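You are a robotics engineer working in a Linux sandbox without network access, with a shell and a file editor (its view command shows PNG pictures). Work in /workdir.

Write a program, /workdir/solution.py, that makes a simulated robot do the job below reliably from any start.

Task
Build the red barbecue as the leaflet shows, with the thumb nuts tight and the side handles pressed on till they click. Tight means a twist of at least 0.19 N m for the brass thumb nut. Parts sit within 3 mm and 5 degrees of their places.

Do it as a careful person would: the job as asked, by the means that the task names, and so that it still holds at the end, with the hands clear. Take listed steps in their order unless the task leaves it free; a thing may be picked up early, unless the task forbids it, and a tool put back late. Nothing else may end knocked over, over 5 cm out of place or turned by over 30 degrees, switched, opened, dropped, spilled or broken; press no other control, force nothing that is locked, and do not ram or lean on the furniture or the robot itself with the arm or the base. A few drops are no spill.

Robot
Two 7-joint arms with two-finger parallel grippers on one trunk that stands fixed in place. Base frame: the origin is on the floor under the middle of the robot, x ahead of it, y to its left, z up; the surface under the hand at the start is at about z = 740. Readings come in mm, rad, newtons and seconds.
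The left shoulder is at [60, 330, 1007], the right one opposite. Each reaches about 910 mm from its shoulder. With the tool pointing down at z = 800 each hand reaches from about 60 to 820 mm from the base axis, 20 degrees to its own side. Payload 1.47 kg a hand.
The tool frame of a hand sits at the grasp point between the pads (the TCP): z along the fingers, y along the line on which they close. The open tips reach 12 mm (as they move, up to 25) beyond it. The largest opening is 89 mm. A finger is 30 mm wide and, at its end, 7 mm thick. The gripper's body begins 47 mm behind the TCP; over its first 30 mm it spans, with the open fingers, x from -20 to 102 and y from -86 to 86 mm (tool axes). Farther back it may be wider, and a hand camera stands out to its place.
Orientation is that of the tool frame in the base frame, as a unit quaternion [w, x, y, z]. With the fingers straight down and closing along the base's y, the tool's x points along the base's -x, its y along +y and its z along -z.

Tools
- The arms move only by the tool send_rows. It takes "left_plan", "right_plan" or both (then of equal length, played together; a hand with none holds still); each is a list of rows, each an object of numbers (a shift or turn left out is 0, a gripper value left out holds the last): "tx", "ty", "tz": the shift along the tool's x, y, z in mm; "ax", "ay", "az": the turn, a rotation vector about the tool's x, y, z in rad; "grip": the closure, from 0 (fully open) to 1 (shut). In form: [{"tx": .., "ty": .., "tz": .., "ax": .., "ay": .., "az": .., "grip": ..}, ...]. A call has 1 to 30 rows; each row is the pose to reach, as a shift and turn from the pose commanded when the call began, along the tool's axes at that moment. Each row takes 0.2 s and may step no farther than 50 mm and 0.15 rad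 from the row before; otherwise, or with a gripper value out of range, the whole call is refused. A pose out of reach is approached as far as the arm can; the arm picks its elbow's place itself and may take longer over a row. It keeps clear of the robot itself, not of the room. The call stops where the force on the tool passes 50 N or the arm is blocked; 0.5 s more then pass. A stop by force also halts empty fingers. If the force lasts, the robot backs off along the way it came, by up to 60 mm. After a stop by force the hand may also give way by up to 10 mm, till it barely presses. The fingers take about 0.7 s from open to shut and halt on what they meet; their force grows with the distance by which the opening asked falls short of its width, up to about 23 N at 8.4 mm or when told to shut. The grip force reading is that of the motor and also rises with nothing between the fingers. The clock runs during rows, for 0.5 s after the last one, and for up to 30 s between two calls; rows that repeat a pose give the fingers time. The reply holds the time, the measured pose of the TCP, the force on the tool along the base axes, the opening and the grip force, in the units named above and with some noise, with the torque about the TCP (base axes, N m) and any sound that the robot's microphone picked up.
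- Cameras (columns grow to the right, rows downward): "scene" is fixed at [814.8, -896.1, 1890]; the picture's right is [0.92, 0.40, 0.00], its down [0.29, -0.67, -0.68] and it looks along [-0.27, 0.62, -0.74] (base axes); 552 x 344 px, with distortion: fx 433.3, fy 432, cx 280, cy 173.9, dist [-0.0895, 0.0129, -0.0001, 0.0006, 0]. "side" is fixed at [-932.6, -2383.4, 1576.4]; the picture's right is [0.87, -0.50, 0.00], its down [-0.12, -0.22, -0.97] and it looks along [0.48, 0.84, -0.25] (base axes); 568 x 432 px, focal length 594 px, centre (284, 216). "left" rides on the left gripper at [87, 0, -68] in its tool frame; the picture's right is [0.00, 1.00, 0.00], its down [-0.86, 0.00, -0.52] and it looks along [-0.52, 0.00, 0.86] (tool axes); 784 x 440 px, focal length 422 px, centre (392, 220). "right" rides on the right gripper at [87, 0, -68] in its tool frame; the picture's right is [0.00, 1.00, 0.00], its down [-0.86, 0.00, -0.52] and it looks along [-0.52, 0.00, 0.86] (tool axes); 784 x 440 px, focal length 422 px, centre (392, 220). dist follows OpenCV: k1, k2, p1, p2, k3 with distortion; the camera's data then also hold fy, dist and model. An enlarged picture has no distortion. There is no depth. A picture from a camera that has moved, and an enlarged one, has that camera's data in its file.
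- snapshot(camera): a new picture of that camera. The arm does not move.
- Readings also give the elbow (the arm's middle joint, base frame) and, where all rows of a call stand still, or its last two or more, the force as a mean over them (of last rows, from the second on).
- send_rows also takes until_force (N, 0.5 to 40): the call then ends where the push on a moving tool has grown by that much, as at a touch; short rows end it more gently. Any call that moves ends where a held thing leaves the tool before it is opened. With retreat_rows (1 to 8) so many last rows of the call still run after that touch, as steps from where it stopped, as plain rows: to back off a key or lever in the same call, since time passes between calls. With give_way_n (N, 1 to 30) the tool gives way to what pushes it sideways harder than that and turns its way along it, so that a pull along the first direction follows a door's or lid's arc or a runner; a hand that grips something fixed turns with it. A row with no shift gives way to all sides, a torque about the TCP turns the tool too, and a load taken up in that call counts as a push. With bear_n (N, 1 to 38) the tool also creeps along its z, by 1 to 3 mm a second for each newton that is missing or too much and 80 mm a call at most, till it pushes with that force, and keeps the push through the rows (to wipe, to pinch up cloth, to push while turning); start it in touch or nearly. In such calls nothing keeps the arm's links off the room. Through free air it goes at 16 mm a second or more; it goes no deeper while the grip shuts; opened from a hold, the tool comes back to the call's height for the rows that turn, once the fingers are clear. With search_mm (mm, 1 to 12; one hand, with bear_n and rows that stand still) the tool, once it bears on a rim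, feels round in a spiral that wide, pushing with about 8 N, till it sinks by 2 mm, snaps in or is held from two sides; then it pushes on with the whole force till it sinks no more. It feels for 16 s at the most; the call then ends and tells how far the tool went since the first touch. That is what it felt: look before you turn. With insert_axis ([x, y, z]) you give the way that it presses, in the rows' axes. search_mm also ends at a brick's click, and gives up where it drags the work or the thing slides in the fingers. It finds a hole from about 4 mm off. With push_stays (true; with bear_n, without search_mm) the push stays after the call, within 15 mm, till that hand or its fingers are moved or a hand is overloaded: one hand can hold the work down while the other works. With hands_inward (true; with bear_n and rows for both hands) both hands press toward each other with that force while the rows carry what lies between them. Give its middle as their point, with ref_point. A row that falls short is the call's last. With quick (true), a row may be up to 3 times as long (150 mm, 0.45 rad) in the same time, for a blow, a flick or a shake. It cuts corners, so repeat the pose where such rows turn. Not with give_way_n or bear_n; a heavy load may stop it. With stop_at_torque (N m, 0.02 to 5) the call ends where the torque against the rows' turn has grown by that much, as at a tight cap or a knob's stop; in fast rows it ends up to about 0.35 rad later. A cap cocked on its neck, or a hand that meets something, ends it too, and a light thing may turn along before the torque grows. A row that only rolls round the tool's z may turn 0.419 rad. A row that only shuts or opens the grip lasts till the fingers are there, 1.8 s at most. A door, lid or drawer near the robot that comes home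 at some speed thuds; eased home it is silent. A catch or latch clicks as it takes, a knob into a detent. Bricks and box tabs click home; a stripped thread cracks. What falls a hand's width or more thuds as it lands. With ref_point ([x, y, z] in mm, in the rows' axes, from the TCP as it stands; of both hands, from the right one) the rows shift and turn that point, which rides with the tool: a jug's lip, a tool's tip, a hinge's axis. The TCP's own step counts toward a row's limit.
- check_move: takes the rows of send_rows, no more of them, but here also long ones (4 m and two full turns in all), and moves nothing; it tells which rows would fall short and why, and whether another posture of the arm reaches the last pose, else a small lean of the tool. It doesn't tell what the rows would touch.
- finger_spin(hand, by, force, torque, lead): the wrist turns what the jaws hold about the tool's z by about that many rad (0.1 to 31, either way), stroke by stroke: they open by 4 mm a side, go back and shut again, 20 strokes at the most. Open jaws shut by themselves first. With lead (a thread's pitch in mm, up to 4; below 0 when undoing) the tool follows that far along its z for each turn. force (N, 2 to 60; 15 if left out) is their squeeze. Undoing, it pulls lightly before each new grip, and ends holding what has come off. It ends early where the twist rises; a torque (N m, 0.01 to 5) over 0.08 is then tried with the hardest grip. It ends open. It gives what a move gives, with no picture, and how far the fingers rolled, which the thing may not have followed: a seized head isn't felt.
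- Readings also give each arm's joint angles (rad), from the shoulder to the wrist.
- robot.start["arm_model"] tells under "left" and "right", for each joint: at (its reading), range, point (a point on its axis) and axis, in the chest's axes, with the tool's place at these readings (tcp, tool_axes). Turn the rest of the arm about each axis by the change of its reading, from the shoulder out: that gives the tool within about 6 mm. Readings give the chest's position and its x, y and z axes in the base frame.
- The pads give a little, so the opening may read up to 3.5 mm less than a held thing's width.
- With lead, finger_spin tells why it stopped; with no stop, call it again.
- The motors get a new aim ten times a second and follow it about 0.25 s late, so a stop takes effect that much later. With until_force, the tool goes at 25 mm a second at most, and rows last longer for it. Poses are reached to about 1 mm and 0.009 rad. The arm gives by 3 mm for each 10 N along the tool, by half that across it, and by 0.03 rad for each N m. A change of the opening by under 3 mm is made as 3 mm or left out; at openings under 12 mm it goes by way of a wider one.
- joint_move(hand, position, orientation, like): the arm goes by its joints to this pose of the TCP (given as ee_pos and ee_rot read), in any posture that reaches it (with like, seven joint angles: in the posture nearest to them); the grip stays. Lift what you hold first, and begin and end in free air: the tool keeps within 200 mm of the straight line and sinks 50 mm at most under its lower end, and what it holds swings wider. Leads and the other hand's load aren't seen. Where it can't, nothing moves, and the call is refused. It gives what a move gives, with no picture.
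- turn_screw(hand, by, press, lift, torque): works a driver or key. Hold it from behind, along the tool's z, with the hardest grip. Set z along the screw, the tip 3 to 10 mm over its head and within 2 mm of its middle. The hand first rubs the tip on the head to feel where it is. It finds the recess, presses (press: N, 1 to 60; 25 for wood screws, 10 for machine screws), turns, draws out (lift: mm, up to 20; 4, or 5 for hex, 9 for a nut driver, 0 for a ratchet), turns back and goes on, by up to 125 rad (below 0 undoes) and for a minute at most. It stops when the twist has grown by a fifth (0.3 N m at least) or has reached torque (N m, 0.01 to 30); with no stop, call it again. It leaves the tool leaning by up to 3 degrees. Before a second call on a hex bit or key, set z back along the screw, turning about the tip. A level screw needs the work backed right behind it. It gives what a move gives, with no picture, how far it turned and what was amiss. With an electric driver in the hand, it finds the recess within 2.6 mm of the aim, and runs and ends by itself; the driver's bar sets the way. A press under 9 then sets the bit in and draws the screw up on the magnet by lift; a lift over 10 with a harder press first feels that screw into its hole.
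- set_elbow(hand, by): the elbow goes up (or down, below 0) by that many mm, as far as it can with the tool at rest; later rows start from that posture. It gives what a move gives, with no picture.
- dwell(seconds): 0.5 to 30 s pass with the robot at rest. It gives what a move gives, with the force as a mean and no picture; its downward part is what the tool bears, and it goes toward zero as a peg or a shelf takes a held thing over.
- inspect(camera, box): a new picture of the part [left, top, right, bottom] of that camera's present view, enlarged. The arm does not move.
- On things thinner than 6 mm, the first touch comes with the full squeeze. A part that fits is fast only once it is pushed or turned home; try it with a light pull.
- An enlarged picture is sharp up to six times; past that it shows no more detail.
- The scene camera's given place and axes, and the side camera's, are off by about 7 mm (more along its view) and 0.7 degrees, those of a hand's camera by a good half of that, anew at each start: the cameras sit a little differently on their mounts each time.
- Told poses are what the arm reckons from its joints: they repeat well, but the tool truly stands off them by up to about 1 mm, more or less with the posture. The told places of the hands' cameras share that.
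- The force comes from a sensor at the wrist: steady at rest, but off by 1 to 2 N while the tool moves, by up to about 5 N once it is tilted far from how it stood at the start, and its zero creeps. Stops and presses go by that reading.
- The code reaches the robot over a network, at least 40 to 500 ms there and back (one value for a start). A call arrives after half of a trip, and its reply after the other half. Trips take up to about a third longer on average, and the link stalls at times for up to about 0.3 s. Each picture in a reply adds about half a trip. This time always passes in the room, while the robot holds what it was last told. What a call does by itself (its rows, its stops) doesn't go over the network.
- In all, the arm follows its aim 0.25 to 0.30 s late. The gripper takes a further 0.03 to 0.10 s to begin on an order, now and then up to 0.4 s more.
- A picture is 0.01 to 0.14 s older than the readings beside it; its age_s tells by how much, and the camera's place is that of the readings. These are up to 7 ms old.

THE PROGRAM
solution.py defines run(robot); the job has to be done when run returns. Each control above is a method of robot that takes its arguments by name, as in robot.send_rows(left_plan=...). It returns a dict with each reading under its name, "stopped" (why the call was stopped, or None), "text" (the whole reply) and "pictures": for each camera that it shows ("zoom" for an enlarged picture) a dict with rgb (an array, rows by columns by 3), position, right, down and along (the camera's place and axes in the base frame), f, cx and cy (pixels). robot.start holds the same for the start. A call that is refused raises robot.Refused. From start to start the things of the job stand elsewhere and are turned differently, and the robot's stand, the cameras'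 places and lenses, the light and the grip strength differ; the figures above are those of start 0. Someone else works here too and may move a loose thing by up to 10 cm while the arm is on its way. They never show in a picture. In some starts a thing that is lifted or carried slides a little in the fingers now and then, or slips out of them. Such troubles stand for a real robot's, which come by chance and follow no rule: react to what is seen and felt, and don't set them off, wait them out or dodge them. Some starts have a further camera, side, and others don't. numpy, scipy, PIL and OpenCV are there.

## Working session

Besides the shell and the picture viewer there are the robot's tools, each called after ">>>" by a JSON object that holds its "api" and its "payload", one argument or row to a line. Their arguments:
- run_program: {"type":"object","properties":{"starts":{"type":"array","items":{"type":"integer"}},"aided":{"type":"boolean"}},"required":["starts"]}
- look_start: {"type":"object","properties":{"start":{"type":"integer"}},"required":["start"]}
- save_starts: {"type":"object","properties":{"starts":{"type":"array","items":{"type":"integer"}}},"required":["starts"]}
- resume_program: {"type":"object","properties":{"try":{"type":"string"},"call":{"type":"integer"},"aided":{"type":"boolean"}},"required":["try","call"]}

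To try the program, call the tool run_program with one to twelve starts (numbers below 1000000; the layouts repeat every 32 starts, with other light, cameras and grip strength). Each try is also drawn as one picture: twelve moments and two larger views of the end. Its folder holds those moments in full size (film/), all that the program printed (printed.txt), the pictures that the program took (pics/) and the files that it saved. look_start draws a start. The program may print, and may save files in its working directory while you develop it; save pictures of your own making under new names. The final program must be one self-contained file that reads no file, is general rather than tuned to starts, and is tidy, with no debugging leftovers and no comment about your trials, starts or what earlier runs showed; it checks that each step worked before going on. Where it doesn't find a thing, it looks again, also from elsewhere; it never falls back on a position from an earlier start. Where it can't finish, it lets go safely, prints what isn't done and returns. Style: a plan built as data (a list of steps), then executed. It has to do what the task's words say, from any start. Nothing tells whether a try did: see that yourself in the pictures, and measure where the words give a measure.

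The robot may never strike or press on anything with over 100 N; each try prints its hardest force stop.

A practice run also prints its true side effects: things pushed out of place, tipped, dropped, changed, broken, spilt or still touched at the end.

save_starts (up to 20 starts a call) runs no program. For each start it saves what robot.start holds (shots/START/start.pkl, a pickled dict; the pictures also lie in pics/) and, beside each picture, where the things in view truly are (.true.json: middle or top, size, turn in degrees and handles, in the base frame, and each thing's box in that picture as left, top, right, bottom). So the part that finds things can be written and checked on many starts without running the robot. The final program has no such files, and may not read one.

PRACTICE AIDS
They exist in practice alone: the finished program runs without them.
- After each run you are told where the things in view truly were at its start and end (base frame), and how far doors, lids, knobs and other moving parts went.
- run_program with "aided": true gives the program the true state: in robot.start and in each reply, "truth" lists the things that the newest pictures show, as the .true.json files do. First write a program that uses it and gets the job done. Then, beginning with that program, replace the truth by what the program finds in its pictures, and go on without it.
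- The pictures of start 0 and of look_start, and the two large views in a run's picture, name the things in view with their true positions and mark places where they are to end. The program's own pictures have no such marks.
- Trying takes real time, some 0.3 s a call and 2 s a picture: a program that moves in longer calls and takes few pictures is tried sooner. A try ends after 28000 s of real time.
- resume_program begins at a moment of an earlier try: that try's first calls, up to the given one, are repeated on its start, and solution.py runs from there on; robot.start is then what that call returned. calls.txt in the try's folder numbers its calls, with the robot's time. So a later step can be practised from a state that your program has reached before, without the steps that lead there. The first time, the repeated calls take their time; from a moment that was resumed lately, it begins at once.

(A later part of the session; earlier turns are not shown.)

```bash
cd /workdir; cat src/30_kinematics.py src/40_arms.py src/50_bench.py
```

```text
# ---------------------------------------------------------------------------------------------
# Arm kinematics
# ---------------------------------------------------------------------------------------------

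SHOULDER = {hand: np.array([60.0, 330.0 * SIDE[hand], 1007.0]) for hand in HANDS}
UPPER_ARM = np.array([52.5, 0.0, 293.0])
FOREARM = np.array([-77.5, 0.0, 342.5])
WRIST_TO_TCP = np.array([-76.0, 0.0, 246.8])
JOINT_LOW = np.array([-3.054, -2.024, -3.054, -0.052, -3.054, -1.658, -3.054])
JOINT_HIGH = np.array([3.054, 2.059, 3.054, 3.159, 3.054, 3.106, 3.054])
HALF_TURN = pose(turn=(0, 0, np.pi))
CAMERA_TILT = 0.5441
CAMERA_IN_TOOL = pose((86.8, 0, -68.4), (0, -CAMERA_TILT, 0)) @ pose(turn=(0, 0, np.pi / 2))


def pointing_down(position, heading, lean=0.0, roll=0.0):
    """A tool pose with the camera towards the heading; leaning lifts the camera."""
    return flat(*position, heading) @ pose(turn=(np.pi + roll, 0, 0)) @ pose(turn=(0, lean, 0))


def looking_at(target, distance, heading, slant=0.0):
    """A tool pose whose camera sees the target clear of the fingers, from the side of the heading."""
    tool = pointing_down((0, 0, 0), heading, CAMERA_TILT - 0.16 - slant)
    eye = np.array([np.sin(slant) * np.cos(heading), np.sin(slant) * np.sin(heading), np.cos(slant)]) * distance
    return pose(target + eye - (tool @ CAMERA_IN_TOOL)[:3, 3]) @ tool


def joint_frames(hand, joints):
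    """The frames behind the seven joints; the last one is the tool's."""
    frames, frame = [], pose(SHOULDER[hand])
    links = ((0, 0, 0), (0, 0, 0), UPPER_ARM, FOREARM, (0, 0, 0), WRIST_TO_TCP * (1, 0, 0), WRIST_TO_TCP * (0, 0, 1))
    for index, (angle, link) in enumerate(zip(joints, links)):
        frame = frame @ pose(turn=(0, angle, 0) if index % 2 else (0, 0, -SIDE[hand] * angle)) @ pose(link)
        frames.append(frame)
    return frames[:-1] + [frame @ HALF_TURN]


def limb_points(hand, joints):
    """Points along the middle of the arm, from the elbow to the flange."""
    frames = joint_frames(hand, joints)
    return np.vstack([np.linspace(frames[2][:3, 3], frames[3][:3, 3], 7), frames[5][:3, 3],
                      carry(frames[6], (0, 0, -160))])


def best_posture(hand, tool, near=None, loyalty=0.01):
    """The most comfortable joint angles for a tool pose and their strain, or (None, inf).

    The wrist roll is swept over its range; the other joints follow from it in closed form.
    """
    roll = np.tile(np.linspace(-2.85, 2.85, 96), 2)
    branch = np.repeat([1.0, -1.0], 96)
    flange = (tool @ HALF_TURN)[:3, :3] @ Rotation.from_euler("z", -roll).as_matrix()
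    wrist = tool[:3, 3] - flange @ WRIST_TO_TCP - SHOULDER[hand]
    upper, fore, span = np.linalg.norm(UPPER_ARM), np.linalg.norm(FOREARM), np.linalg.norm(wrist, axis=1)
    bend = np.arccos(np.clip((span ** 2 - upper ** 2 - fore ** 2) / (2 * upper * fore), -1, 1))
    elbow = bend + np.arctan2(UPPER_ARM[0], UPPER_ARM[2]) - np.arctan2(FOREARM[0], FOREARM[2])
    unbend = Rotation.from_euler("y", -elbow).as_matrix()
    local = unbend @ UPPER_ARM + FOREARM
    hinge = flange[:, :, 1]
    towards = wrist - hinge * (wrist * hinge).sum(1, keepdims=True)
    share = local[:, 2] / np.maximum(np.linalg.norm(towards, axis=1), 1e-6)
    z = unit(towards) * share[:, None]
    z += np.cross(hinge, unit(towards)) * (branch * np.sqrt(np.clip(1 - share ** 2, 0, 1)))[:, None]
    x = unit((wrist - local[:, 2:] * z) / local[:, :1])
    forearm = np.stack([x, np.cross(z, x), z], axis=2)
    arm = forearm @ unbend
    hand_turn = forearm.transpose(0, 2, 1) @ flange
    first = np.arctan2(arm[:, 1, 2], arm[:, 0, 2])
    second = np.arccos(np.clip(arm[:, 2, 2], -1, 1))
    third = np.arctan2(arm[:, 2, 1], -arm[:, 2, 0])
    flip = np.abs(third) > np.pi / 2
    joints = np.c_[wrap(first + np.pi * flip), np.where(flip, -second, second), wrap(third + np.pi * flip), elbow,
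                   np.arctan2(-hand_turn[:, 0, 1], hand_turn[:, 1, 1]),
                   np.arctan2(-hand_turn[:, 2, 0], hand_turn[:, 2, 2]), roll]
    joints[:, ::2] *= -SIDE[hand]
    slack = np.minimum(joints - JOINT_LOW, JOINT_HIGH - joints).min(1)
    elbow_height = (arm @ UPPER_ARM)[:, 2]
    strain = (0.15 * joints[:, 4] ** 2 + 0.03 * joints[:, 2] ** 2 + 0.01 * roll ** 2
              + 2 * np.clip(0.6 - slack, 0, None) ** 2 + 3 * np.clip(0.6 - bend, 0, None) ** 2
              + np.clip(60 - elbow_height, 0, None) / 300 + np.clip(200 - span, 0, None) / 200)
    if near is not None:
        strain += loyalty * ((joints - near) ** 2).sum(1)
    strain[(np.abs(share) > 1) | (bend < 0.2) | (slack < 0.12) | (elbow_height < -90)
           | (np.abs(joints[:, 4]) > 2.0)] = np.inf
    best = np.argmin(strain)
    return (joints[best], strain[best]) if np.isfinite(strain[best]) else (None, np.inf)


# ---------------------------------------------------------------------------------------------
# Moving the arms
# ---------------------------------------------------------------------------------------------

ROW_KEYS = ("tx", "ty", "tz", "ax", "ay", "az")
MOST_ROWS = 30
GIVE = 0.35         # how far the arm gives for each newton along the tool


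class Trouble(Exception):
    """Something did not go as planned."""


def between(a, b, share):
    """The pose part of the way along the straight line and the shortest turn from a to b."""
    result = a @ pose(turn=turn_of(inverse(a) @ b) * share)
    result[:3, 3] = a[:3, 3] + (b[:3, 3] - a[:3, 3]) * share
    return result


def subdivided(start, waypoints, step, turn):
    poses = []
    for end in waypoints:
        distance, angle = apart(start, end)
        count = int(max(distance / step, angle / turn)) + 1
        poses += [between(start, end, (index + 1) / count) for index in range(count)]
        start = end
    return poses


def closure(opening):
    return float(np.clip(1 - opening / 88.7, 0, 1))


def rows_for(start, poses, openings=()):
    rows = [dict(zip(ROW_KEYS, map(float, twist_of(inverse(start) @ goal)))) for goal in poses]
    for row, opening in zip(rows, openings):
        row["grip"] = closure(opening)
    return rows


class Arms:
    """The robot's controls, in terms of poses in the base frame."""

    def __init__(self, robot):
        self.robot = robot
        self.state = dict(robot.start)
        self.aim = {hand: self.tool(hand) for hand in HANDS}

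    def call(self, control, **arguments):
        try:
            reply = getattr(self.robot, control)(**arguments)
        except self.robot.Refused as refusal:
            raise Trouble(f"{control} was refused: {refusal}") from refusal
        self.state.update(reply)
        return reply

    def tool(self, hand):
        w, x, y, z = self.state[f"{hand}_ee_rot"]
        return pose(self.state[f"{hand}_ee_pos"], Rotation.from_quat([x, y, z, w]).as_rotvec())

    def joints(self, hand):
        return np.array(self.state[f"{hand}_joint angles"])

    def force(self, hand):
        return np.array(self.state[f"{hand}_contact_force"])

    def opening(self, hand):
        return self.state[f"{hand}_gripper_width"]

    def send(self, hand, poses, openings=(), **options):
        """Sends one call's rows; tells why the hand stopped short, if it did."""
        start = self.aim[hand]
        reply = self.call("send_rows", **{f"{hand}_plan": rows_for(start, poses, openings)}, **options)
        stop = reply["stopped"] or ("out of reach" if "out of reach" in reply["text"] else None)
        tool, self.aim[hand] = self.tool(hand), poses[-1]
        if stop:
            self.aim[hand] = min(subdivided(start, poses, 0.3, 0.004), key=lambda passed: np.dot(apart(passed, tool), (1, 80)))
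        elif "bear_n" in options:
            sunk = (inverse(poses[-1]) @ tool)[2, 3] + GIVE * options["bear_n"]
            self.aim[hand] = poses[-1] @ flat(0, 0, sunk)
        if "search_mm" in options or (stop and apart(self.aim[hand], tool)[0] > 3):
            self.aim[hand] = tool
        return stop

    def move(self, hand, *waypoints, step=35.0, turn=0.14, **options):
        """Goes through the waypoints on straight lines; tells why it stopped short, if it did."""
        poses = subdivided(self.aim[hand], waypoints, step, turn) + [waypoints[-1]]
        while poses:
            count = next((index for index, goal in enumerate(poses[:MOST_ROWS])
                          if apart(self.aim[hand], goal)[1] > 2.8), MOST_ROWS)
            stop = self.send(hand, poses[:count], **options)
            if stop:
                return stop
            poses = poses[count:]
        return None

    def swing(self, hand, tool, joints):
        """Goes by the joints to a pose in free air, in the posture nearest to these angles."""
        x, y, z, w = map(float, Rotation.from_matrix(tool[:3, :3]).as_quat())
        stop = self.call("joint_move", hand=hand, position=tool[:3, 3].tolist(), orientation=[w, x, y, z],
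                         like=joints.tolist())["stopped"]
        self.aim[hand] = self.tool(hand) if stop else tool
        return stop

    def grip(self, hand, opening):
        self.call("send_rows", **{f"{hand}_plan": [{"grip": closure(opening)}]})


# ---------------------------------------------------------------------------------------------
# Getting about and looking
# ---------------------------------------------------------------------------------------------

HOME = {hand: pointing_down((330, 380 * SIDE[hand], 1080), 0) for hand in HANDS}
ASIDE = {hand: pointing_down((200, 440 * SIDE[hand], 1260), 0) for hand in HANDS}
HEADINGS = np.arange(12) * np.pi / 6
LIMB_RADIUS = 62.0


@dataclass(eq=False)
class Part(Thing):
    kind: Kind = None
    mounted: bool = False


class Bench(Arms):
    """The arms, and what is known of the things around them."""

    def __init__(self, robot):
        super().__init__(robot)
        self.mounts = {hand: np.eye(4) for hand in HANDS}
        self.held = {}
        self.firebox = self.table = self.leaflet = self.board = None
        self.parts = []
        self.pedestals = [Thing(PEDESTAL, flat(*SHOULDER[hand][:2], TABLE_Z)) for hand in HANDS]

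    def things(self, *without):
        """All that stands on the table, as far as it is known."""
        known = [self.firebox, self.firebox and Thing(KNOBS, self.firebox.pose), self.leaflet, self.board, *self.parts]
        return [thing for thing in known if thing and thing not in without]

    def obstacles(self, *without):
        room = [Thing(WALL_AND_SHELF, self.table.pose)] if self.table else []
        return self.things(*without) + room + self.pedestals

    def gripper(self, hand, tool=None):
        return Thing(gripper_model(round(self.opening(hand)), True), self.tool(hand) if tool is None else tool)

    def grippers_in_sight(self, hand, tool):
        """What the hand's camera has before it of both grippers, with the hand at this pose."""
        return [Thing(gripper_model(round(self.opening(hand)), False), tool), self.gripper(OTHER[hand])]

    def sight(self, hand, tool):
        return Sight(tool @ CAMERA_IN_TOOL @ self.mounts[hand], self.grippers_in_sight(hand, tool))

    def room(self, hand, tool, joints, enough):
        """The gap that the arm and its load would keep from the room, if smaller than enough."""
        load, obstacles = [self.gripper(hand, tool)], self.obstacles()
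        if hand in self.held:
            part, in_hand = self.held[hand]
            load.append(part.at(tool @ in_hand))
            obstacles.remove(part)
        for thing in load:
            enough = min(clearance(thing, obstacles, enough), thing.probes()[:, 2].min() - TABLE_Z)
        return self.limb_room(hand, joints, enough)

    def limb_room(self, hand, joints, enough):
        limb, loads = limb_points(hand, joints), [part for part, _ in self.held.values()]
        return min(thing.distance(limb, enough + LIMB_RADIUS)
                   for thing in self.obstacles(*loads) if thing not in self.pedestals) - LIMB_RADIUS if self.table else enough

    def arm_points(self, hand, tool, joints):
        points = [limb_points(hand, joints), carry(tool, [(0, 0, -90), (70, 0, -80), (0, 0, -25)])]
        if hand in self.held:
            part, in_hand = self.held[hand]
            ends = np.linspace(part.model.low, part.model.high, 5) * (1, 0, 1)
            points.append(carry(tool @ in_hand, ends))
        return np.vstack(points)

    def keeps_off(self, hand, tool, joints, other_poses=()):
        """Whether the arm would keep clear of the other one, at these poses or else where that is."""
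        other = OTHER[hand]
        stances = [(at, best_posture(other, at)[0]) for at in other_poses] or [(self.tool(other), self.joints(other))]
        theirs = np.vstack([self.arm_points(other, *stance) for stance in stances if stance[1] is not None])
        return cdist(self.arm_points(hand, tool, joints), theirs).min() > 2 * LIMB_RADIUS + 45

    def route(self, hand, goal):
        """The lowest clear way to the goal: where to rise to, and the postures from there to above the goal."""
        start = self.aim[hand]
        for level in sorted({start[2, 3], goal[2, 3], *np.arange(min(start[2, 3], goal[2, 3]) + 30, 1180, 30)}):
            first, last = (raised(end, max(level - end[2, 3], 0)) for end in (start, goal))
            leaving = best_posture(hand, first, self.joints(hand), 1.0)[0] if level > start[2, 3] else self.joints(hand)
            arriving = best_posture(hand, last, self.joints(hand))[0]
            if leaving is None or arriving is None:
                continue
            count = int(max(apart(first, last)[0] / 30, np.abs(arriving - leaving).max() / 0.12)) + 2
            stances = [(joint_frames(hand, joints)[-1], joints) for joints in np.linspace(leaving, arriving, count)[1:]]
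            if all(self.room(hand, *stance, 20) >= 20 and self.keeps_off(hand, *stance) for stance in stances[::-1]):
                return first, stances[:-1] + [(last, arriving)]
        return None

    def follow(self, hand, goal):
        """Goes to the goal if there is a clear way; tells whether there was."""
        if np.allclose(self.aim[hand], goal):
            return True
        route = self.route(hand, goal)
        if route is None:
            return False
        first, stances = route
        stop = self.move(hand, first) if apart(first, self.aim[hand])[0] > 1 else None
        try:
            stop = stop or self.swing(hand, *stances[-1])
        except Trouble:
            stop = self.move(hand, *(tool for tool, _ in stances))
        if not stop and apart(self.aim[hand], goal)[0] > 0.01:
            stop = self.move(hand, goal)
        if stop and stop != "out of reach":
            raise Trouble(f"the {hand} arm was stopped on its way: {stop}")
        return not stop

    def travel(self, hand, goal):
        """Takes the hand through free air to the goal, with the other hand out of the way if need be."""
        if self.follow(hand, goal):
            return
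        for mover, rest in ((OTHER[hand], HOME), (OTHER[hand], ASIDE), (hand, HOME), (OTHER[hand], ASIDE)):
            if self.follow(mover, rest[mover]) and self.follow(hand, goal):
                return
        raise Trouble(f"the {hand} arm has no clear way to {goal[:3, 3].round()}")

    def go_home(self):
        for hand in sorted(HANDS, key=lambda hand: -SIDE[hand] * self.aim[hand][1, 3]):
            self.travel(hand, HOME[hand])

    def viewpoint(self, hand, target, distances, fault, headings=HEADINGS, other_poses=()):
        """The tool pose for looking at the target whose strain and fault are least, or None."""
        options = []
        for distance, heading, slant in itertools.product(distances, headings, (-0.6, -0.3, 0.0, 0.3, 0.6, 0.9)):
            tool = looking_at(target, distance, heading, slant)
            joints, strain = best_posture(hand, tool, self.joints(hand))
            if joints is not None:
                options.append((strain, tool, joints))
        best, least = None, np.inf
        for strain, tool, joints in sorted(options, key=lambda option: option[0]):
            if (strain < least and self.room(hand, tool, joints, 45) >= 45
                    and self.keeps_off(hand, tool, joints, other_poses or [HOME[OTHER[hand]]])):
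                cost = strain + fault(self.sight(hand, tool))
                if cost < least:
                    best, least = tool, cost
        return best, least

    def snap(self, hand, zoom_on=None):
        """A picture of the hand's camera; enlarged, if points are given that it has to show."""
        if zoom_on is None:
            picture = self.call("snapshot", camera=hand)["pictures"][hand]
        else:
            sight = self.sight(hand, self.tool(hand))
            pixels = sight.pixels(zoom_on).clip(0, sight.size)
            half = sight.size / 2 * np.clip((np.ptp(pixels, axis=0) / sight.size).max(), 1 / 4, 1)
            middle = ((pixels.min(0) + pixels.max(0)) / 2).clip(half, sight.size - half)
            box = np.r_[middle - half, middle + half].round().astype(int).tolist()
            picture = self.call("inspect", camera=hand, box=box)["pictures"]["zoom"]
        return View(picture, hand, self.mounts[hand], self.grippers_in_sight(hand, self.tool(hand)))
```

```bash
cd /workdir; cat src/60_survey.py src/70_planner.py
```

```text
# ---------------------------------------------------------------------------------------------
# Knowing where everything is
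# ---------------------------------------------------------------------------------------------

def area(centre, half, z, step=30.0):
    """Points on a level rectangle."""
    xs, ys = (np.linspace(middle - size, middle + size, int(2 * size / step) + 2) for middle, size in zip(centre, half))
    return np.array([(x, y, z) for x in xs for y in ys])


class Surveyor(Bench):
    """Finds the things on the table, and finds them again when they have moved."""

    def look(self, target, distances, fault, hands=HANDS, headings=HEADINGS, zoom_on=None):
        """A picture of the target from where the fault is least."""
        choices = [(hand, *self.viewpoint(hand, target, distances, fault, headings))
                   for hand in hands if hand not in self.held]
        hand, tool, _ = min(choices, key=lambda choice: choice[2])
        if tool is None:
            raise Trouble(f"no hand can look at {target.round()}")
        self.travel(hand, tool)
        return self.snap(hand, zoom_on)

    def look_round(self, part, count, earlier=()):
        """Enlarged pictures of a part from different sides."""
        target, blockers, views = part.middle(), self.things(part), list(earlier)
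        points = part.probes()[::len(part.model.probes) // 60 + 1]
        size = np.linalg.norm(part.model.high - part.model.low)

        def fault(sight):
            ray = unit(sight.camera[:3, 3] - target)
            repeats = sum(max(0.0, 0.8 - np.linalg.norm(ray - unit(view.camera[:3, 3] - target))) for view in views)
            return 5 * (1 - sight.shows(points, blockers).mean()) + (1 - ray[2]) + 2.5 * repeats

        for _ in range(count):
            views.append(self.look(target, (270 + size / 3,), fault, zoom_on=surroundings(points, 35)))
        return views

    def cover(self, views, points, enough):
        """Adds pictures to the views until all these points have been seen well enough from above."""
        blockers = [thing for thing in self.things() if thing not in self.parts]

        def worth(sight):
            return sight.shows(points, blockers) * unit(sight.camera[:3, 3] - points)[:, 2] ** 2

        hidden = np.any([thing.model.hides(carry(inverse(thing.pose), points), 1e5 * UP, 12) for thing in blockers], 0)
        lack = np.where(hidden, 0, enough - sum(map(worth, views))).clip(0)
        near = np.exp(-(cdist(points, points) / 120) ** 2)
        while (near @ lack ** 2).max() > 0.8:
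            worst = np.argmax(near @ lack ** 2)
            target, total = points[worst], lack.sum()
            focus = lack * (0.3 + near[worst])
            hand = "left" if target[1] > 0 else "right"
            views.append(self.look(target, (400,), lambda sight: 6 * (1 - worth(sight) @ focus / focus.sum()), [hand]))
            lack = (lack - worth(views[-1])).clip(0)
            if lack.sum() > total - 3:
                lack[near[worst] > 0.4] = 0
        return views

    def find_firebox(self, spots):
        """Looks for the firebox from above these spots in turn; gives the picture that showed it."""
        for hand, spot in itertools.product(HANDS, spots):
            self.travel(hand, looking_at((*spot, TABLE_Z), 470, 0, -0.1))
            view, guess = self.snap(hand), Thing(FIREBOX, flat(*spot, TABLE_Z))
            poses = scan(guess, [view], [], grid((150, 10), (200, 10), 0, 0, 0, (0.4, 0.05)), 10, count=4)
            found = best_fit(guess, poses, [view], [], (10, 10, 8, 0.01, 0.01, 0.05), (8, 4, 2, 1))
            if found.match > 0.45:
                self.firebox = Thing(FIREBOX, flat(*found.pose[:2, 3], TABLE_Z, yaw_of(found.pose)))
                return view
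        raise Trouble("the firebox isn't to be seen")

    def look_into_firebox(self, hand, heading):
        points = carry(self.firebox.pose, area((0, 40 * SIDE[hand]), (120, 140), 90))
        target = points.mean(0)

        def fault(sight):
            return 4 * (1 - sight.shows(points, []).mean()) + 3 * (1 - unit(sight.camera[:3, 3] - target)[2])

        return self.look(target, (300, 380), fault, [hand], heading + np.array([-0.4, 0, 0.4]))

    def calibrate_cameras(self, views):
        """Calibrates the cameras on the firebox; tells whether several views of each agree."""
        calibrate(self.firebox, views, self.mounts, True)
        return min(calibrate(self.firebox, views, self.mounts, False).values()) >= 2

    def find_table_and_leaflet(self, views):
        covers = self.things(self.leaflet)
        chart = Chart(TABLE_Z, self.table.pose[:3, 3], (520, 750), 5)
        wood = chart.tone(views, self.table, covers, "wood")
        for _, self.table.pose in chart.places_by_tone(TABLE, np.arange(-5, 6) * 0.02, wood, 40, 1):
            self.leaflet.pose = self.table.pose @ flat(160, 0)
        poses = scan(self.leaflet, views, covers, grid((80, 4), (80, 4), 0, 0, 0, (0.12, 0.02)), 4)
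        self.leaflet.pose = best_fit(self.leaflet, poses, views, covers, (10, 10, 0, 0, 0, 0.02), (6, 3, 1.5)).pose

    def over_table(self, points, margin):
        return (np.abs(carry(inverse(self.table.pose), points)[..., :2]) < TABLE.high[:2] - margin).all(-1)

    def missing(self, kind):
        return kind.count - sum(part.kind is kind for part in self.parts)

    def find_parts(self, views):
        """Adds the parts that are still missing and that the views show on the table."""
        centre, half = self.table.pose[:3, 3], TABLE.high[:2] + (15, 100)
        for kind in filter(self.missing, KINDS):
            if kind is not POST:
                poses = find_lying(kind, self.missing(kind), views, self.table, self.things(self.board), centre, half)
            else:
                found = find_board(views, self.things(self.board), centre, half)
                poses = [found.pose @ hole for hole in BOARD_HOLES if found.match > 0.42]
                self.board = Thing(BOARD, found.pose) if poses else None
            self.parts += [Part(kind.model, place, kind) for place in poses]

    def survey(self):
        """Finds the firebox, calibrates both cameras on it, and finds all the other things."""
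        self.call("send_rows", left_plan=[{"grip": 1.0}], right_plan=[{"grip": 1.0}])
        self.go_home()
        views = [self.find_firebox(((560, 90), (520, 230), (560, -60)))]
        self.leaflet = Thing(LEAFLET, self.firebox.pose @ flat(150, 0))
        self.table = Thing(TABLE, flat(*self.firebox.pose[:2, 3], TABLE_Z))
        self.cover(views, carry(self.table.pose, area((20, 0), TABLE.high[:2] - 20, 10, 40)), 1.0)
        for headings in ((np.pi / 2, -np.pi / 2), (0.0, np.pi), (0.8, -0.8)):
            views += [self.look_into_firebox(hand, heading) for hand in HANDS for heading in headings]
            if self.calibrate_cameras(views):
                break
        else:
            raise Trouble("the cameras could not be calibrated on the firebox")
        self.find_table_and_leaflet(views)
        for enough in (1.4, 2.8, 4.2):
            self.cover(views, carry(self.table.pose, area((0, 0), TABLE.high[:2] - 10, 10, 40)), enough)
            self.find_parts(views)
            if not any(map(self.missing, KINDS)):
                break
        return views


def surroundings(points, margin):
    """The corners of a box round the points."""
    return np.array(list(itertools.product(*zip(points.min(0) - margin, points.max(0) + margin))))


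# ---------------------------------------------------------------------------------------------
# Choosing hands and holds
# ---------------------------------------------------------------------------------------------

PLAY = 6.0          # how much wider than a part the fingers open, at the least
MOST_COST = 7.0


@functools.cache
def holds_of(kind):
    """The costs and the tool poses, in the part's frame, of the ways to hold it; the cheapest first."""
    tip, holds = fingertip(kind.width), []
    pad = np.array([(x, 0, tip - z) for x in range(-15, 16) for z in range(43)])
    for heading, (rank, along) in itertools.product((0, np.pi)[:1 + (kind.turns == 1)], enumerate(kind.holds)):
        cost = 0.15 * rank + 0.05 * heading
        for lean in np.arange(-15, 16) * 0.1:
            tool = pointing_down((0, 0, 0), heading, lean)
            points = carry(tool, pad)
            lift = kind.sides[0] - points[:, 2].min()
            touch = points[points[:, 2] + lift <= kind.sides[1]].mean(0)
            holds.append((cost + 1.2 * abs(lean), flat(along - touch[0], 0, lift) @ tool))
        for lean, share, side in itertools.product(np.arange(-31, 32) * 0.1, (0.25, 0.75), (0, -11, 11)):
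            if not kind.turns or (abs(lean) < 1.2 and not rank):
                spot = (along, 0, np.interp(share, (0, 1), kind.sides))
                holds.append((cost + 1.5 + 0.4 * abs(lean) + 0.03 * abs(side),
                              pointing_down(spot, heading, lean) @ flat(side, 0, 4 - tip)))
    return sorted(holds, key=lambda hold: hold[0])


@functools.cache
def presses_of(kind):
    """The costs and the tool poses, in the part's frame, that have the shut fingertips on the middle of its top."""
    top, presses = np.r_[(kind.model.low + kind.model.high)[:2] / 2, kind.model.high[2]], []
    for lean, heading in itertools.product((0, 0.25, -0.25, 0.5, -0.5, 0.75, 1.0), HEADINGS):
        tool = pointing_down((0, 0, 0), heading, lean)
        corners = carry(tool, gripper_model(0, False).corners)
        presses.append((0.6 * abs(lean), pose(top - corners[corners[:, 2] < corners[:, 2].min() + 0.5].mean(0)) @ tool))
    return presses


@functools.cache
def spins(count):
    return np.array([flat(0, 0, 0, 2 * np.pi * index / count) for index in range(count)])


def alike(kind, place):
    """The poses in which a part looks the same as at this one."""
    return place @ spins(kind.turns or 24)


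def on_table(part, place):
    """The place, raised or lowered until the part touches the table."""
    return raised(place, TABLE_Z - carry(place, part.model.corners)[:, 2].min())


@dataclass
class Way:
    """How a hand moves a part from one pose to another."""
    cost: float
    part: Part = None
    hand: str = None
    hold: np.ndarray = None
    start: np.ndarray = None
    end: np.ndarray = None
    dragged: bool = False


class Planner(Surveyor):
    """Works out which hand takes which part, and how."""

    def __init__(self, robot):
        super().__init__(robot)
        self.misses = []        # tool poses at which the fingers failed to take a part

    def gap(self, part, tool, opening):
        """The room round the gripper on its way to this pose, up to 8 mm; open, it comes from above, shut from behind."""
        gripper, obstacles = Thing(gripper_model(round(opening), True), tool), self.obstacles(part)
        gap = 8.0
        for height in (0, 14, 40):
            before = raised(tool, height) if opening else tool @ flat(0, 0, -height)
            gap = clearance(gripper.at(before), obstacles, gap) if gap > 0 else gap
        return gap

    def effort(self, hand, part, tool, opening, limit):
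        """The cost of working on the part with the tool at this pose; inf if that can't be done within the limit."""
        joints, strain = best_posture(hand, tool)
        extra = max(-SIDE[hand] * tool[1, 3], 0) / 500 + 1.5 * sum(
            np.dot(apart(tool, miss), (1, 50)) < 12 for miss in self.misses)
        if strain + extra >= limit:
            return np.inf
        above, strain_above = best_posture(hand, raised(tool, 90), joints, 0.1)
        if (above is None or self.limb_room(hand, joints, 15) < 15
                or not self.keeps_off(hand, raised(tool, 90), above, [ASIDE[OTHER[hand]]])):
            return np.inf
        gap = self.gap(part, tool, opening)
        return max(strain, strain_above) + 0.02 * (8 - gap) ** 2 + extra if gap > 0.5 else np.inf

    def stance(self, hand, part, place, hold):
        """The least cost of holding the part at this place, and its pose for that."""
        kind = part.kind
        on_stud = kind is NUT and place[2, 3] > TABLE_Z + BURNER_SEAT and tilt_of(place) < 0.01
        places = alike(kind, place)[::12 if on_stud else 1]
        tools = places @ hold
        lowest = (tools[:, 2, :3] @ gripper_model(round(kind.width), True).corners.T).min(1) + tools[:, 2, 3]
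        handy = ((tools[:, 2, 2] < 0.1) & (np.abs(tools[:, 2, 1]) < 0.6) & (lowest > TABLE_Z + 0.8)
                 & (np.linalg.norm(tools[:, :3, 3] - WRIST_TO_TCP[2] * tools[:, :3, 2] - SHOULDER[hand], axis=1) < 730))
        best = (np.inf, None)
        for turned in sorted(places[handy], key=lambda turned: best_posture(hand, turned @ hold)[1]):
            cost = self.effort(hand, part, turned @ hold, kind.width + PLAY, best[0])
            best = (cost, turned) if cost < best[0] else best
        return best

    def best_way(self, parts, goal, memo, square=False, limit=MOST_COST):
        """The cheapest way to move one of the parts, rather an early one, to the goal; if square, with little lean."""
        def stance(part, place):
            key = (hand, id(part), id(hold), place.tobytes())
            if key not in memo:
                memo[key] = self.stance(hand, part, place, hold)
            return memo[key]

        best = Way(limit)
        for (cost, hold), hand in itertools.product(holds_of(parts[0].kind)[:7 if square else None], HANDS):
            for rank, part in enumerate(parts):
                spent = cost + 0.4 * rank
                if spent < best.cost:
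                    taking, start = stance(part, part.pose)
                    if spent + taking < best.cost:
                        setting, end = stance(part, goal)
                        if spent + taking + setting < best.cost:
                            best = Way(spent + taking + setting, part, hand, hold, start, end)
        return best

    def free_spots(self, part, tilt=0.0):
        """Poses on the table with room round them, those handy for both hands first."""
        middle = (part.model.low + part.model.high) / 2
        spots = carry(self.table.pose, area((0, 0), TABLE.high[:2] - 60, 0, 25))
        far = np.max([np.linalg.norm(spots - SHOULDER[hand], axis=1) for hand in HANDS], axis=0)
        yaws = np.arange(4 if tilt else 1 + (part.kind.turns > 0)) * np.pi / 2
        taken, obstacles, room = [], self.obstacles(part), 45 if tilt else 22
        for spot in spots[np.argsort(far)]:
            if all(np.linalg.norm(spot - other) > 60 for other in taken):
                places = [on_table(part, flat(*spot, yaw) @ pose(turn=(0, tilt, 0)) @ pose(-middle)) for yaw in yaws]
                places = [place for place in places if all(
                    clearance(part.at(raised(place, height)), obstacles, room) >= room for height in (0, 40, 80))]
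                taken += [spot] * bool(places)
                yield from places

    def halting_way(self, parts, goal, square, halts, memo, limit):
        """The way to a halt from which the part can be taken on to the goal."""
        best = Way(limit)
        for part in parts:
            for halt in itertools.chain(halts, itertools.islice(self.free_spots(part), 8)):
                first = self.best_way([part], halt, memo, limit=best.cost - 1.2)
                if first.part:
                    start, part.pose = part.pose, halt
                    first.cost += 1.2 + self.best_way([part], goal, memo, square, best.cost - 1.2 - first.cost).cost
                    part.pose = start
                    best = first if first.cost < best.cost - 0.01 else best
        return best

    def slides_of(self, part):
        """The lengths and the ends of the straight ways over the table that are free for a part, the shortest first."""
        obstacles, slides = self.obstacles(part), []
        for heading in np.arange(24) * np.pi / 12 + yaw_of(self.table.pose):
            for length in np.arange(15, 260, 15):
                moved = part.at(pose((length * np.cos(heading), length * np.sin(heading), 0)) @ part.pose)
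                if not self.over_table(moved.middle(), 35) or clearance(moved, obstacles, 4) < 4:
                    break
                slides.append((length, moved.pose))
        return sorted(slides, key=lambda slide: slide[0])

    def dragging_way(self, part):
        """The way to drag a part, with the fingertips on its top, to where it is easy to take."""
        def ease(place, limit):
            return min([limit] + [cost + self.stance(hand, part, place, hold)[0] for cost, hold in plain for hand in HANDS])

        plain = [(cost, hold) for cost, hold in holds_of(part.kind) if cost < 1][::9]
        best = Way(ease(part.pose, MOST_COST) - 1.0)
        for length, end in self.slides_of(part):
            spent = length / 120 + (ease(end, best.cost) if length / 120 < best.cost else 0)
            for (cost, press), hand in itertools.product(presses_of(part.kind), HANDS):
                worst, limit = 0, (best.cost - spent) * 3 - cost
                for share in np.linspace(0, 1, length // 40 + 2):
                    if worst < limit:
                        worst = max(worst, self.effort(hand, part, between(part.pose, end, share) @ press, 0, limit))
                if worst < limit:
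                    best = Way(spent + (cost + worst) / 3, part, hand, press, part.pose, end, True)
        return best

    def righting_way(self, part, memo):
        """The way to turn a round part so far that it falls from its head on its side, or from its side on its foot."""
        best = Way(2 * MOST_COST)
        for halt in itertools.islice(self.free_spots(part, 1.83 if tilt_of(part.pose) > 2.2 else 0.26), 16):
            way = self.best_way([part], halt, memo, limit=best.cost)
            best = way if way.part else best
        return best

    def next_way(self, parts, goal, square, halts):
        """The way to the goal or else one that makes that easier, and whether it leads to the goal."""
        memo = {}
        best = direct = self.best_way(parts, goal, memo, square)
        if best.cost > 2.0:
            way = self.halting_way(parts, goal, square, halts, memo, best.cost)
            best = way if way.part else best
        for part in parts:
            lying = part.pose[2, 3] < TABLE_Z + 3 and tilt_of(part.pose) < 0.1
            if lying and best.cost > 3.5 and not best.dragged:
                way = self.dragging_way(part)
                best = way if way.part else best
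            if not best.part and not part.kind.turns and tilt_of(part.pose) > 1.0:
                best = self.righting_way(part, memo)
        if not best.part:
            raise Trouble(f"no hand can take a {parts[0].kind.name} to its place")
        return best, best is direct
```

```bash
cd /workdir; cat src/80_fitter.py src/85_plan.py dev/hooks.py dev/x_run.py; cat tmp/log.sh; cat tmp/show.py
```

```text
# ---------------------------------------------------------------------------------------------
# Taking, setting and fastening parts
# ---------------------------------------------------------------------------------------------

IN_HAND = np.array([3.0, 1.0, 3.0, 0.015, 0.08, 0.015])      # how far a part may be off in the tool's frame
NUT_TORQUE = 0.2
NUT_OPENING = 29.0


@dataclass
class Stroke:
    """A turn of the nut that keeps the fingers clear of the tent brackets and the burner."""
    angle: float        # to either side
    rows: int
    offset: float       # of the fingers' middle from the stud, towards the knobs
    height: float       # of the fingertips over the table


RUNNING, TESTING, TIGHTENING = Stroke(0.42, 6, 8.5, 69.5), Stroke(0.3, 12, 6.0, 67.0), Stroke(0.3, 5, 6.0, 67.0)


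class Fitter(Planner):
    """Moves parts to their seats."""

    def load(self, hand):
        """The part in the hand, with its pose brought up to date."""
        part, in_hand = self.held[hand]
        part.pose = self.tool(hand) @ in_hand
        return part

    def tool_for(self, hand, place, height=0.0):
        """The tool pose that has the part in the hand so high over this place."""
        return raised(place, height) @ inverse(self.held[hand][1])

    def go(self, hand, *waypoints, **options):
        stop = self.move(hand, *waypoints, **options)
        if stop:
            raise Trouble(f"the {hand} hand was stopped: {stop}")

    def take(self, way):
        hand, part, kind = way.hand, way.part, way.part.kind
        part.pose = way.start
        tool = part.pose @ way.hold
        hover = part.probes()[:, 2].max() - carry(tool, (0, 0, fingertip(kind.width)))[2] + 30
        self.travel(hand, raised(tool, hover))
        self.grip(hand, kind.width + PLAY + min(self.gap(part, tool), 4))
        seen = fit(part, [self.snap(hand)], self.things(part), (3, 3, 0.7, 0.003, 0.003, 0.03), (3, 1.5, 0.7),
                   pose(part.middle()))
        if seen.match < 0.3:
            raise Trouble(f"the {kind.name} isn't where it was")
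        part.pose = seen.pose
        tool = part.pose @ way.hold
        self.go(hand, raised(tool, hover - 20))
        if self.move(hand, tool, step=4.0, until_force=6):
            if apart(self.tool(hand), tool)[0] > 3:
                raise Trouble(f"the fingers met something on their way round the {kind.name}")
            self.go(hand, raised(self.aim[hand], 1.5))
        self.grip(hand, 0)
        if not -4.5 < self.opening(hand) - kind.width < 2:
            raise Trouble(f"the fingers didn't close on the {kind.name}")
        self.held[hand] = (part, inverse(way.hold))
        self.go(hand, raised(self.aim[hand], 20), step=8.0)

    def aligned(self, view, blockers):
        """The view, its camera's pose corrected by the firebox that it shows."""
        seen = fit(self.firebox, [view], blockers, (1, 1, 1, 0.003, 0.003, 0.003), (2, 1, 0.5), view.camera)
        if seen.match > 0.3:
            view.camera = self.firebox.pose @ inverse(seen.pose) @ view.camera
        return view

    def watch(self, hand, part):
        """A picture of the part at this hand, taken by the other one from where it tells most, or None."""
        other, tool = OTHER[hand], self.aim[hand]
        blockers, frame = [*self.things(part), self.gripper(hand)], pose(part.middle())
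        lever = np.array([1, 1, 1, part.radius(), part.radius(), part.radius() * (part.kind.turns > 0) + 1e-3])

        def knowledge(sight):
            points, tangents = visible_edges(part, sight, blockers, 60)
            motion = sight.motion(points, tangents, frame)[2] / sight.scale(points) / lever if len(points) else np.zeros((1, 6))
            return motion.T @ motion

        known = knowledge(Sight(tool @ CAMERA_IN_TOOL, self.opening(hand))) + 0.1 * np.eye(6)

        def fault(sight):
            doubt = np.sqrt(np.diag(np.linalg.inv(known + knowledge(sight)))[:6 if part.kind.turns else 5].sum())
            return 3 * doubt + np.linalg.norm(sight.camera[:3, 3] - frame[:3, 3]) / 500

        post, _ = self.viewpoint(other, part.middle(), (300 + part.radius() / 2, 480), fault,
                                 other_poses=[raised(tool, -part.kind.lead - 12), raised(tool, 60)])
        if post is None or not self.follow(other, post):
            return None
        return self.snap(other, surroundings(part.probes(), 45))

    def measure(self, hand, part, spread, frame):
        """The fit of a part at the firebox and near this hand, from the pictures of both hands."""
        views = [view for view in (self.snap(hand), self.watch(hand, part)) if view]
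        others = [*self.things(part, self.firebox), views[0].gripper()]
        rough = fit(part, views, [self.firebox, *others], spread, (4, 2), frame)
        views = [self.aligned(view, [*others, part.at(rough.pose)]) for view in views]
        return fit(part.at(rough.pose), views, [self.firebox, *others], spread, (1.5, 0.8, 0.4), frame)

    def bring(self, hand, seat):
        """Takes the part in the hand to just over its seat, and lines it up by sight."""
        lead = self.held[hand][0].kind.lead
        self.travel(hand, self.tool_for(hand, seat, lead + 10))
        for _ in range(3):
            part = self.load(hand)
            seen = self.measure(hand, part, IN_HAND, self.tool(hand) @ flat(0, 0, 15))
            if seen.match < 0.3:
                raise Trouble(f"the {part.kind.name} isn't in the fingers as it was")
            shift = np.linalg.norm(part.at(seen.pose).probes() - part.probes(), axis=1).max()
            self.held[hand] = (part, inverse(self.tool(hand)) @ seen.pose)
            self.go(hand, self.tool_for(hand, seat, lead + (5 if shift < 4 else 10)), step=10.0)
            if shift < 4:
                return

    def lower(self, hand, seat, force=4.0):
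        """Lowers the part until it bears on something; tells how high over its seat it is then."""
        stop = self.move(hand, self.tool_for(hand, seat, -3), step=1.2, until_force=force)
        return self.height_over(hand, seat)

    def height_over(self, hand, seat):
        return (self.load(hand).middle() - self.load(hand).at(seat).middle())[2]

    def feel_in(self, hand, seat, force=9.0):
        """Feels round for the seat with the part bearing on its rim, and pushes it home."""
        down = -self.aim[hand][2, :3]
        self.send(hand, [self.aim[hand]] * 2, bear_n=force, search_mm=3, insert_axis=down.tolist())
        return self.height_over(hand, seat)

    def inspect_nut(self, part):
        views = self.look_round(part, 2)
        centre = brass_spot(views, self.table, self.things(part, *self.parts), part.middle(), 16)
        part.pose = fit_nut(centre, views, self.things(part)).pose

    def release(self, hand):
        part = self.load(hand)
        self.grip(hand, part.kind.width + PLAY)
        del self.held[hand]
        top = part.probes()[:, 2].max() - carry(self.aim[hand], (0, 0, fingertip(part.kind.width)))[2]
        self.go(hand, raised(self.aim[hand], top + 30), step=10.0)

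    def strokes(self, hand, axis, stroke, count, **options):
        """Turns the nut on this axis with so many strokes; tells whether its twist stopped them."""
        def tool(angle):
            return axis @ flat(0, 0, 0, angle) @ pointing_down((-stroke.offset, 0, stroke.height + fingertip(NUT.width)), heading)

        heading = 0.0 if self.aim[hand][:3, 0] @ axis[:3, 0] > 0 else np.pi
        forth = [tool(angle) for angle in np.linspace(stroke.angle, -stroke.angle, stroke.rows + 1)]
        back = forth[::-1]
        self.go(hand, forth[0], step=4.0)
        stop = self.send(hand, (forth + back) * count, ([0] * len(forth) + [NUT_OPENING] * len(back)) * count,
                         **options)
        if stop:
            self.grip(hand, NUT_OPENING)
        if stop and "torque" not in stop:
            raise Trouble(f"turning the nut was stopped: {stop}")
        return bool(stop)

    def screw(self, hand):
        """Runs the nut in the hand down its stud and tightens it."""
        self.send(hand, [self.aim[hand]] * 3, bear_n=4.0)
        axis = flat(*self.load(hand).pose[:2, 3], TABLE_Z, yaw_of(self.firebox.pose))
        self.grip(hand, NUT_OPENING)
        for _ in range(32):
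            if (self.strokes(hand, axis, RUNNING, 2, stop_at_torque=NUT_TORQUE)
                    and self.strokes(hand, axis, TESTING, 1, stop_at_torque=NUT_TORQUE)):
                self.strokes(hand, axis, TIGHTENING, 2)
                self.go(hand, axis @ pointing_down((0, 0, self.aim[hand][2, 3] - TABLE_Z),
                                                   0.0 if self.aim[hand][:3, 0] @ axis[:3, 0] > 0 else np.pi))
                return
        raise Trouble("the nut doesn't come tight")

    def press(self, hand, part):
        """Presses on the middle of the part with shut fingers until it clicks."""
        top = carry(part.pose, (0, 0, part.model.high[2]))
        tool = pointing_down(top + UP * fingertip(0), yaw_of(self.aim[hand]))
        self.go(hand, raised(tool, 20))
        self.grip(hand, 0)
        self.go(hand, raised(tool, 6))
        self.move(hand, raised(tool, -6), step=1.2, until_force=4.0)
        for force in (12.0, 22.0, 34.0):
            self.send(hand, [self.aim[hand]] * 6, bear_n=force)
            if "click" in self.state["text"]:
                break
        self.go(hand, raised(tool, 30))

    def mount(self, step, later):
        """Takes a part to the step's seat, by way of a halt if need be."""
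        goal = self.firebox.pose @ step.seat
        halts = [self.firebox.pose @ other.seat for other in later if other.kind is step.kind and not other.fastening]
        parts = sorted((part for part in self.parts if part.kind is step.kind and not part.mounted),
                       key=lambda part: -part.middle()[1] * step.seat[1, 3])
        way, direct = self.next_way(parts, goal, step.fastening == "screw", halts)
        if step.kind is NUT:
            self.inspect_nut(way.part)
            way, direct = self.next_way([way.part], goal, True, halts)
        hand, part = way.hand, way.part
        self.take(way)
        if way.end[2, 3] < TABLE_Z + 30:
            self.travel(hand, self.tool_for(hand, way.end, 10))
        else:
            self.bring(hand, way.end)
        if self.lower(hand, way.end) > 1.5 + {"screw": 7.5, "click": 5}.get(step.fastening, 0):
            self.feel_in(hand, way.end)
        if direct and step.fastening == "screw":
            self.screw(hand)
        self.release(hand)
        if direct and step.fastening == "click":
            self.press(hand, part)
        if direct:
            part.pose = way.end
            seen = self.measure(hand, part, (2, 2, 2, 0.03, 0.03, 0.03), pose(part.middle()))
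            part.pose, part.mounted = seen.pose, True
        return direct


# ---------------------------------------------------------------------------------------------
# The plan
# ---------------------------------------------------------------------------------------------

@dataclass(eq=False)
class Step:
    """A part and its seat in the firebox's frame."""
    name: str
    kind: Kind
    seat: np.ndarray
    fastening: str = None


def row(kind, names, x, ys, z, yaw=0.0, fastening=None):
    return [Step(f"{name} {kind.name}".strip(), kind, flat(x, y, z, yaw), fastening) for name, y in zip(names, ys)]


THREE = ("left", "middle", "right")
PLAN = [
    *row(BURNER, THREE, STUD_X, BAYS, BURNER_SEAT),
    *row(NUT, THREE, STUD_X, BAYS, BURNER_SEAT + TAB, fastening="screw"),
    *row(CHANNEL, HANDS, 12, (59, -59), 58.8, np.pi / 2),
    *row(TENT, THREE, 0, BAYS, 81),
    *row(GRATE, THREE[::-1], 0, BAYS[::-1], 104.8),
    *row(HANDLE, HANDS, 0, (209, -209), 79, fastening="click"),
    *row(CUP, [""], -102, [-212], 47.3),
    *row(POST, HANDS, 112, (192, -192), 75),
    *row(RACK, [""], 112, [0], 183, np.pi / 2),
]


# ---- development hooks (never part of the final program) ----
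import pickle, time, os, json, traceback
np.set_printoptions(suppress=True, linewidth=200, precision=2)
_LOG = open('dev.txt', 'w'); _T0 = time.time(); _N = [0]; _VIEWS = []
def say(*a): print(f'[{_N[0]}]', *a, file=_LOG, flush=True)
def tw(M): return twist_of(M) * [1, 1, 1, 1e3, 1e3, 1e3]
_call = Arms.call
def _logged_call(self, control, **k):
    try: r = _call(self, control, **k)
    except Trouble as e: say('REFUSED', e); raise
    _N[0] += 1
    if r.get('stopped') or control not in ('send_rows', 'snapshot', 'inspect', 'joint_move') or 'bear_n' in k or any(w in r['text'] for w in ('reach', 'sound', 'heard', 'click', 'thud')):
        say(control, 'stopped:', str(r.get('stopped')).split('; the commanded')[0], '|', ' / '.join(l for l in r['text'].split('\n') if not l.startswith(('left_', 'right_', 'chest', 'time', 'left joints', 'right joints', 'stopped in row')))[:600], *[(h, self.force(h).round(1), self.tool(h)[2, 3]) for h in HANDS if 'bear_n' in k and h + '_plan' in k])
    return r
Arms.call = _logged_call
_snap = Bench.snap
def _logged_snap(self, hand, zoom_on=None):
    v = _snap(self, hand, zoom_on); v.n = _N[0]; v.zoom = zoom_on is not None
    _VIEWS.append(dict(n=v.n, hand=hand, zoom=v.zoom, opening=self.opening(hand), tool=self.tool(hand), other=(self.tool(OTHER[hand]), self.opening(OTHER[hand])), told=v.told, focal=v.focal, centre=v.centre)); return v
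Bench.snap = _logged_snap
_travel = Bench.travel
def _logged_travel(self, hand, goal):
    t = time.time(); _travel(self, hand, goal); q = best_posture(hand, goal)[0]
    _QUIET[0] or say('travel', hand, goal[:3, 3].round(), 'err', np.round(apart(goal, self.tool(hand)), 3), 'q', self.joints(hand).round(1))
Bench.travel = _logged_travel
def save_state(b, **more):
    pickle.dump(dict(views=_VIEWS, fits=_FITS, mounts=b.mounts, firebox=b.firebox and b.firebox.pose, table=b.table and b.table.pose, leaflet=b.leaflet and b.leaflet.pose, board=b.board and b.board.pose, parts=[(p.kind.name, p.pose, p.mounted) for p in b.parts], **more), open('state.pkl', 'wb'))
def start_number(): return int(os.getcwd().split('start')[-1])
def truth_of(s): return json.load(open(f'/workdir/shots/{s % 32}/pics/000_scene.true.json'))['things']

KBN = {k.name: k for k in KINDS}
def restore(b, S):
    b.mounts = S['mounts']; b.firebox = Thing(FIREBOX, S['firebox']); b.table = Thing(TABLE, S['table']); b.leaflet = Thing(LEAFLET, S['leaflet']); b.board = S['board'] is not None and Thing(BOARD, S['board']) or None
    b.parts = [Part(KBN[n].model, T, KBN[n], m) for n, T, m in S['parts']]; b.aim = S['aim']
_CK = {}
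def checkpoint(b, k):
    _CK[k] = dict(k=k, n=_N[0], time=b.state['time'], aim=dict(b.aim), mounts=b.mounts, firebox=b.firebox.pose, table=b.table.pose, leaflet=b.leaflet.pose, board=b.board and b.board.pose, parts=[(p.kind.name, p.pose, p.mounted) for p in b.parts])
    pickle.dump(_CK, open('ck.pkl', 'wb')); say('CHECKPOINT', k, 'time %.1f cpu %.0f real %.0f' % (b.state['time'], time.process_time(), time.time() - _T0)); save_state(b)
def resumed(b):
    """the checkpoint named in tmp/resume.txt (run folder, step), if this is a resumed try"""
    if b.state['time'] < 1: return None
    run, k = open('/workdir/tmp/resume.txt').read().split(); S = pickle.load(open(f'/workdir/runs/{run}/ck.pkl', 'rb'))[int(k)]
    restore(b, S); _N[0] = S['n']; say('resumed', run, k, S['time'], b.state['time']); return int(k)
def wrap_method(cls, name, after):
    old = getattr(cls, name)
    def new(self, *a, **k):
        r = old(self, *a, **k); after(self, r, *a, **k); return r
    setattr(cls, name, new)
def F(b, hand): return 'F', b.force(hand).round(1), 'T', np.round(b.state[hand + '_ft_torque'], 2), 'w', b.opening(hand)
_fit = fit
_QUIET = [True]
def fit(thing, views, blockers, spread, reaches, frame=None):
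    r = _fit(thing, views, blockers, spread, reaches, frame)
    if not _QUIET[0]:
        f = pose(thing.middle()) if frame is None or thing.model is not FIREBOX else frame
        say('   fit', getattr(getattr(thing, 'kind', None), 'name', 'firebox' if thing.model is FIREBOX else '-'), [v.n for v in views], 'match %.2f' % r.match, 'moved', tw(inverse(f) @ r.pose @ inverse(thing.pose) @ f).round(1))
        _FITS.append(dict(ns=[v.n for v in views], cams=[v.camera for v in views], kind=[k.name for k in KINDS if k.model is thing.model], pose=r.pose))
    return r
_FITS = []
def quietly(name):
    old = globals()[name]
    def new(*a, **k):
        q = _QUIET[0]; _QUIET[0] = True
        try: r = old(*a, **k)
        finally: _QUIET[0] = q
        if isinstance(r, Fit): q or say('  ', name, 'match %.2f' % r.match, r.pose[:3, 3].round(1), 'tilt %.2f' % tilt_of(r.pose))
        return r
    globals()[name] = new
for _name in ('fit_nut', 'find_lying', 'calibrate', 'find_board'): quietly(_name)
if 'Fitter' in globals():
    wrap_method(Planner, 'next_way', lambda b, r, *a: say('WAY', r[0].hand, 'cost %.2f' % r[0].cost, 'lean %.2f' % np.arcsin((r[0].start @ r[0].hold)[2, 0]), 'from', r[0].start[:3, 3].round(), 'to', r[0].end[:3, 3].round(), 'direct' if r[1] else 'HALT'))
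    wrap_method(Fitter, 'take', lambda b, r, way: say('took', *F(b, way.hand)))
    wrap_method(Fitter, 'feel_in', lambda b, r, hand, seat, *a, **k: say('felt in: height %.1f' % r, 'off', tw(inverse(seat) @ b.load(hand).pose).round(1), *F(b, hand)))
    wrap_method(Fitter, 'screw', lambda b, r, hand, *a: say('screwed', *F(b, hand), 't', b.state['time']))
    wrap_method(Fitter, 'lower', lambda b, r, hand, seat, *a, **k: say('lowered: height %.1f' % r, 'off', tw(inverse(seat) @ b.load(hand).pose).round(1), *F(b, hand)))

def run(robot):
    b = Fitter(robot); steps = list(eval(open('/workdir/tmp/last.txt').read())); last = steps[-1] + 1
    try:
        first = resumed(b)
        if first is None:
            b.survey(); first = 0
        _QUIET[0] = False
        for k in [k for k in steps if k >= first]:
            checkpoint(b, k); st = PLAN[k]; say('=== STEP', k, st.name)
            for leg in range(3):
                if b.mount(st, PLAN[k + 1:]): break
            p = min((p for p in b.parts if p.mounted and p.kind is st.kind), key=lambda p: apart(p.pose, b.firebox.pose @ st.seat)[0])
            say('RESULT', st.name, min((tw(inverse(s) @ p.pose) for s in alike(st.kind, b.firebox.pose @ st.seat)), key=lambda t: abs(t[5])).round(1))
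        checkpoint(b, last)
    except Exception:
        say(traceback.format_exc()); save_state(b)
#!/bin/bash
# log.sh RUN : the short form of a dev log
cd /workdir; d=$(ls -d runs/$1* | head -1)
grep -v "travel\|fit firebox\|CHECKP" $d/dev.txt | sed 's/stopped: stopped in row/row/; s/the force on the tool changed by as much as was asked/touch/; s/np.float64//g; s/array//g; s/  */ /g' | cut -c1-${2:-330}; cat $d/printed.txt
import sys; sys.path.insert(0,'/workdir/dev')
from lib import *
# show.py RUN n n n ... : views with the last fits that used them
S,W=load_run(sys.argv[1]); K={k.name:k for k in KINDS}; ims=[]
plain='-p' in sys.argv
for n in [int(a) for a in sys.argv[2:] if a!='-p']:
    v=W[n]; fs=[f for f in S['fits'] if n in f['ns'] and f['kind']]
    im=v.rgb.copy()
    if fs and not plain:
        f=fs[-1]; v.camera=f['cams'][f['ns'].index(n)]; fb=Thing(FIREBOX,S['firebox']); t=Thing(K[f['kind'][0]].model,f['pose'])
        im=draw(v,[fb],[t],im=im,col=(0,160,255)); im=draw(v,[t],[fb],im=im)
    im=cv2.resize(im,(784,440)); cv2.putText(im,str(n),(5,20),0,.7,(255,255,0),2); ims.append(im)
while len(ims)%2: ims.append(ims[0]*0)
cv2.imwrite('/workdir/tmp/a.png',np.vstack([np.hstack(ims[i:i+2]) for i in range(0,len(ims),2)])[:,:,::-1])
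```

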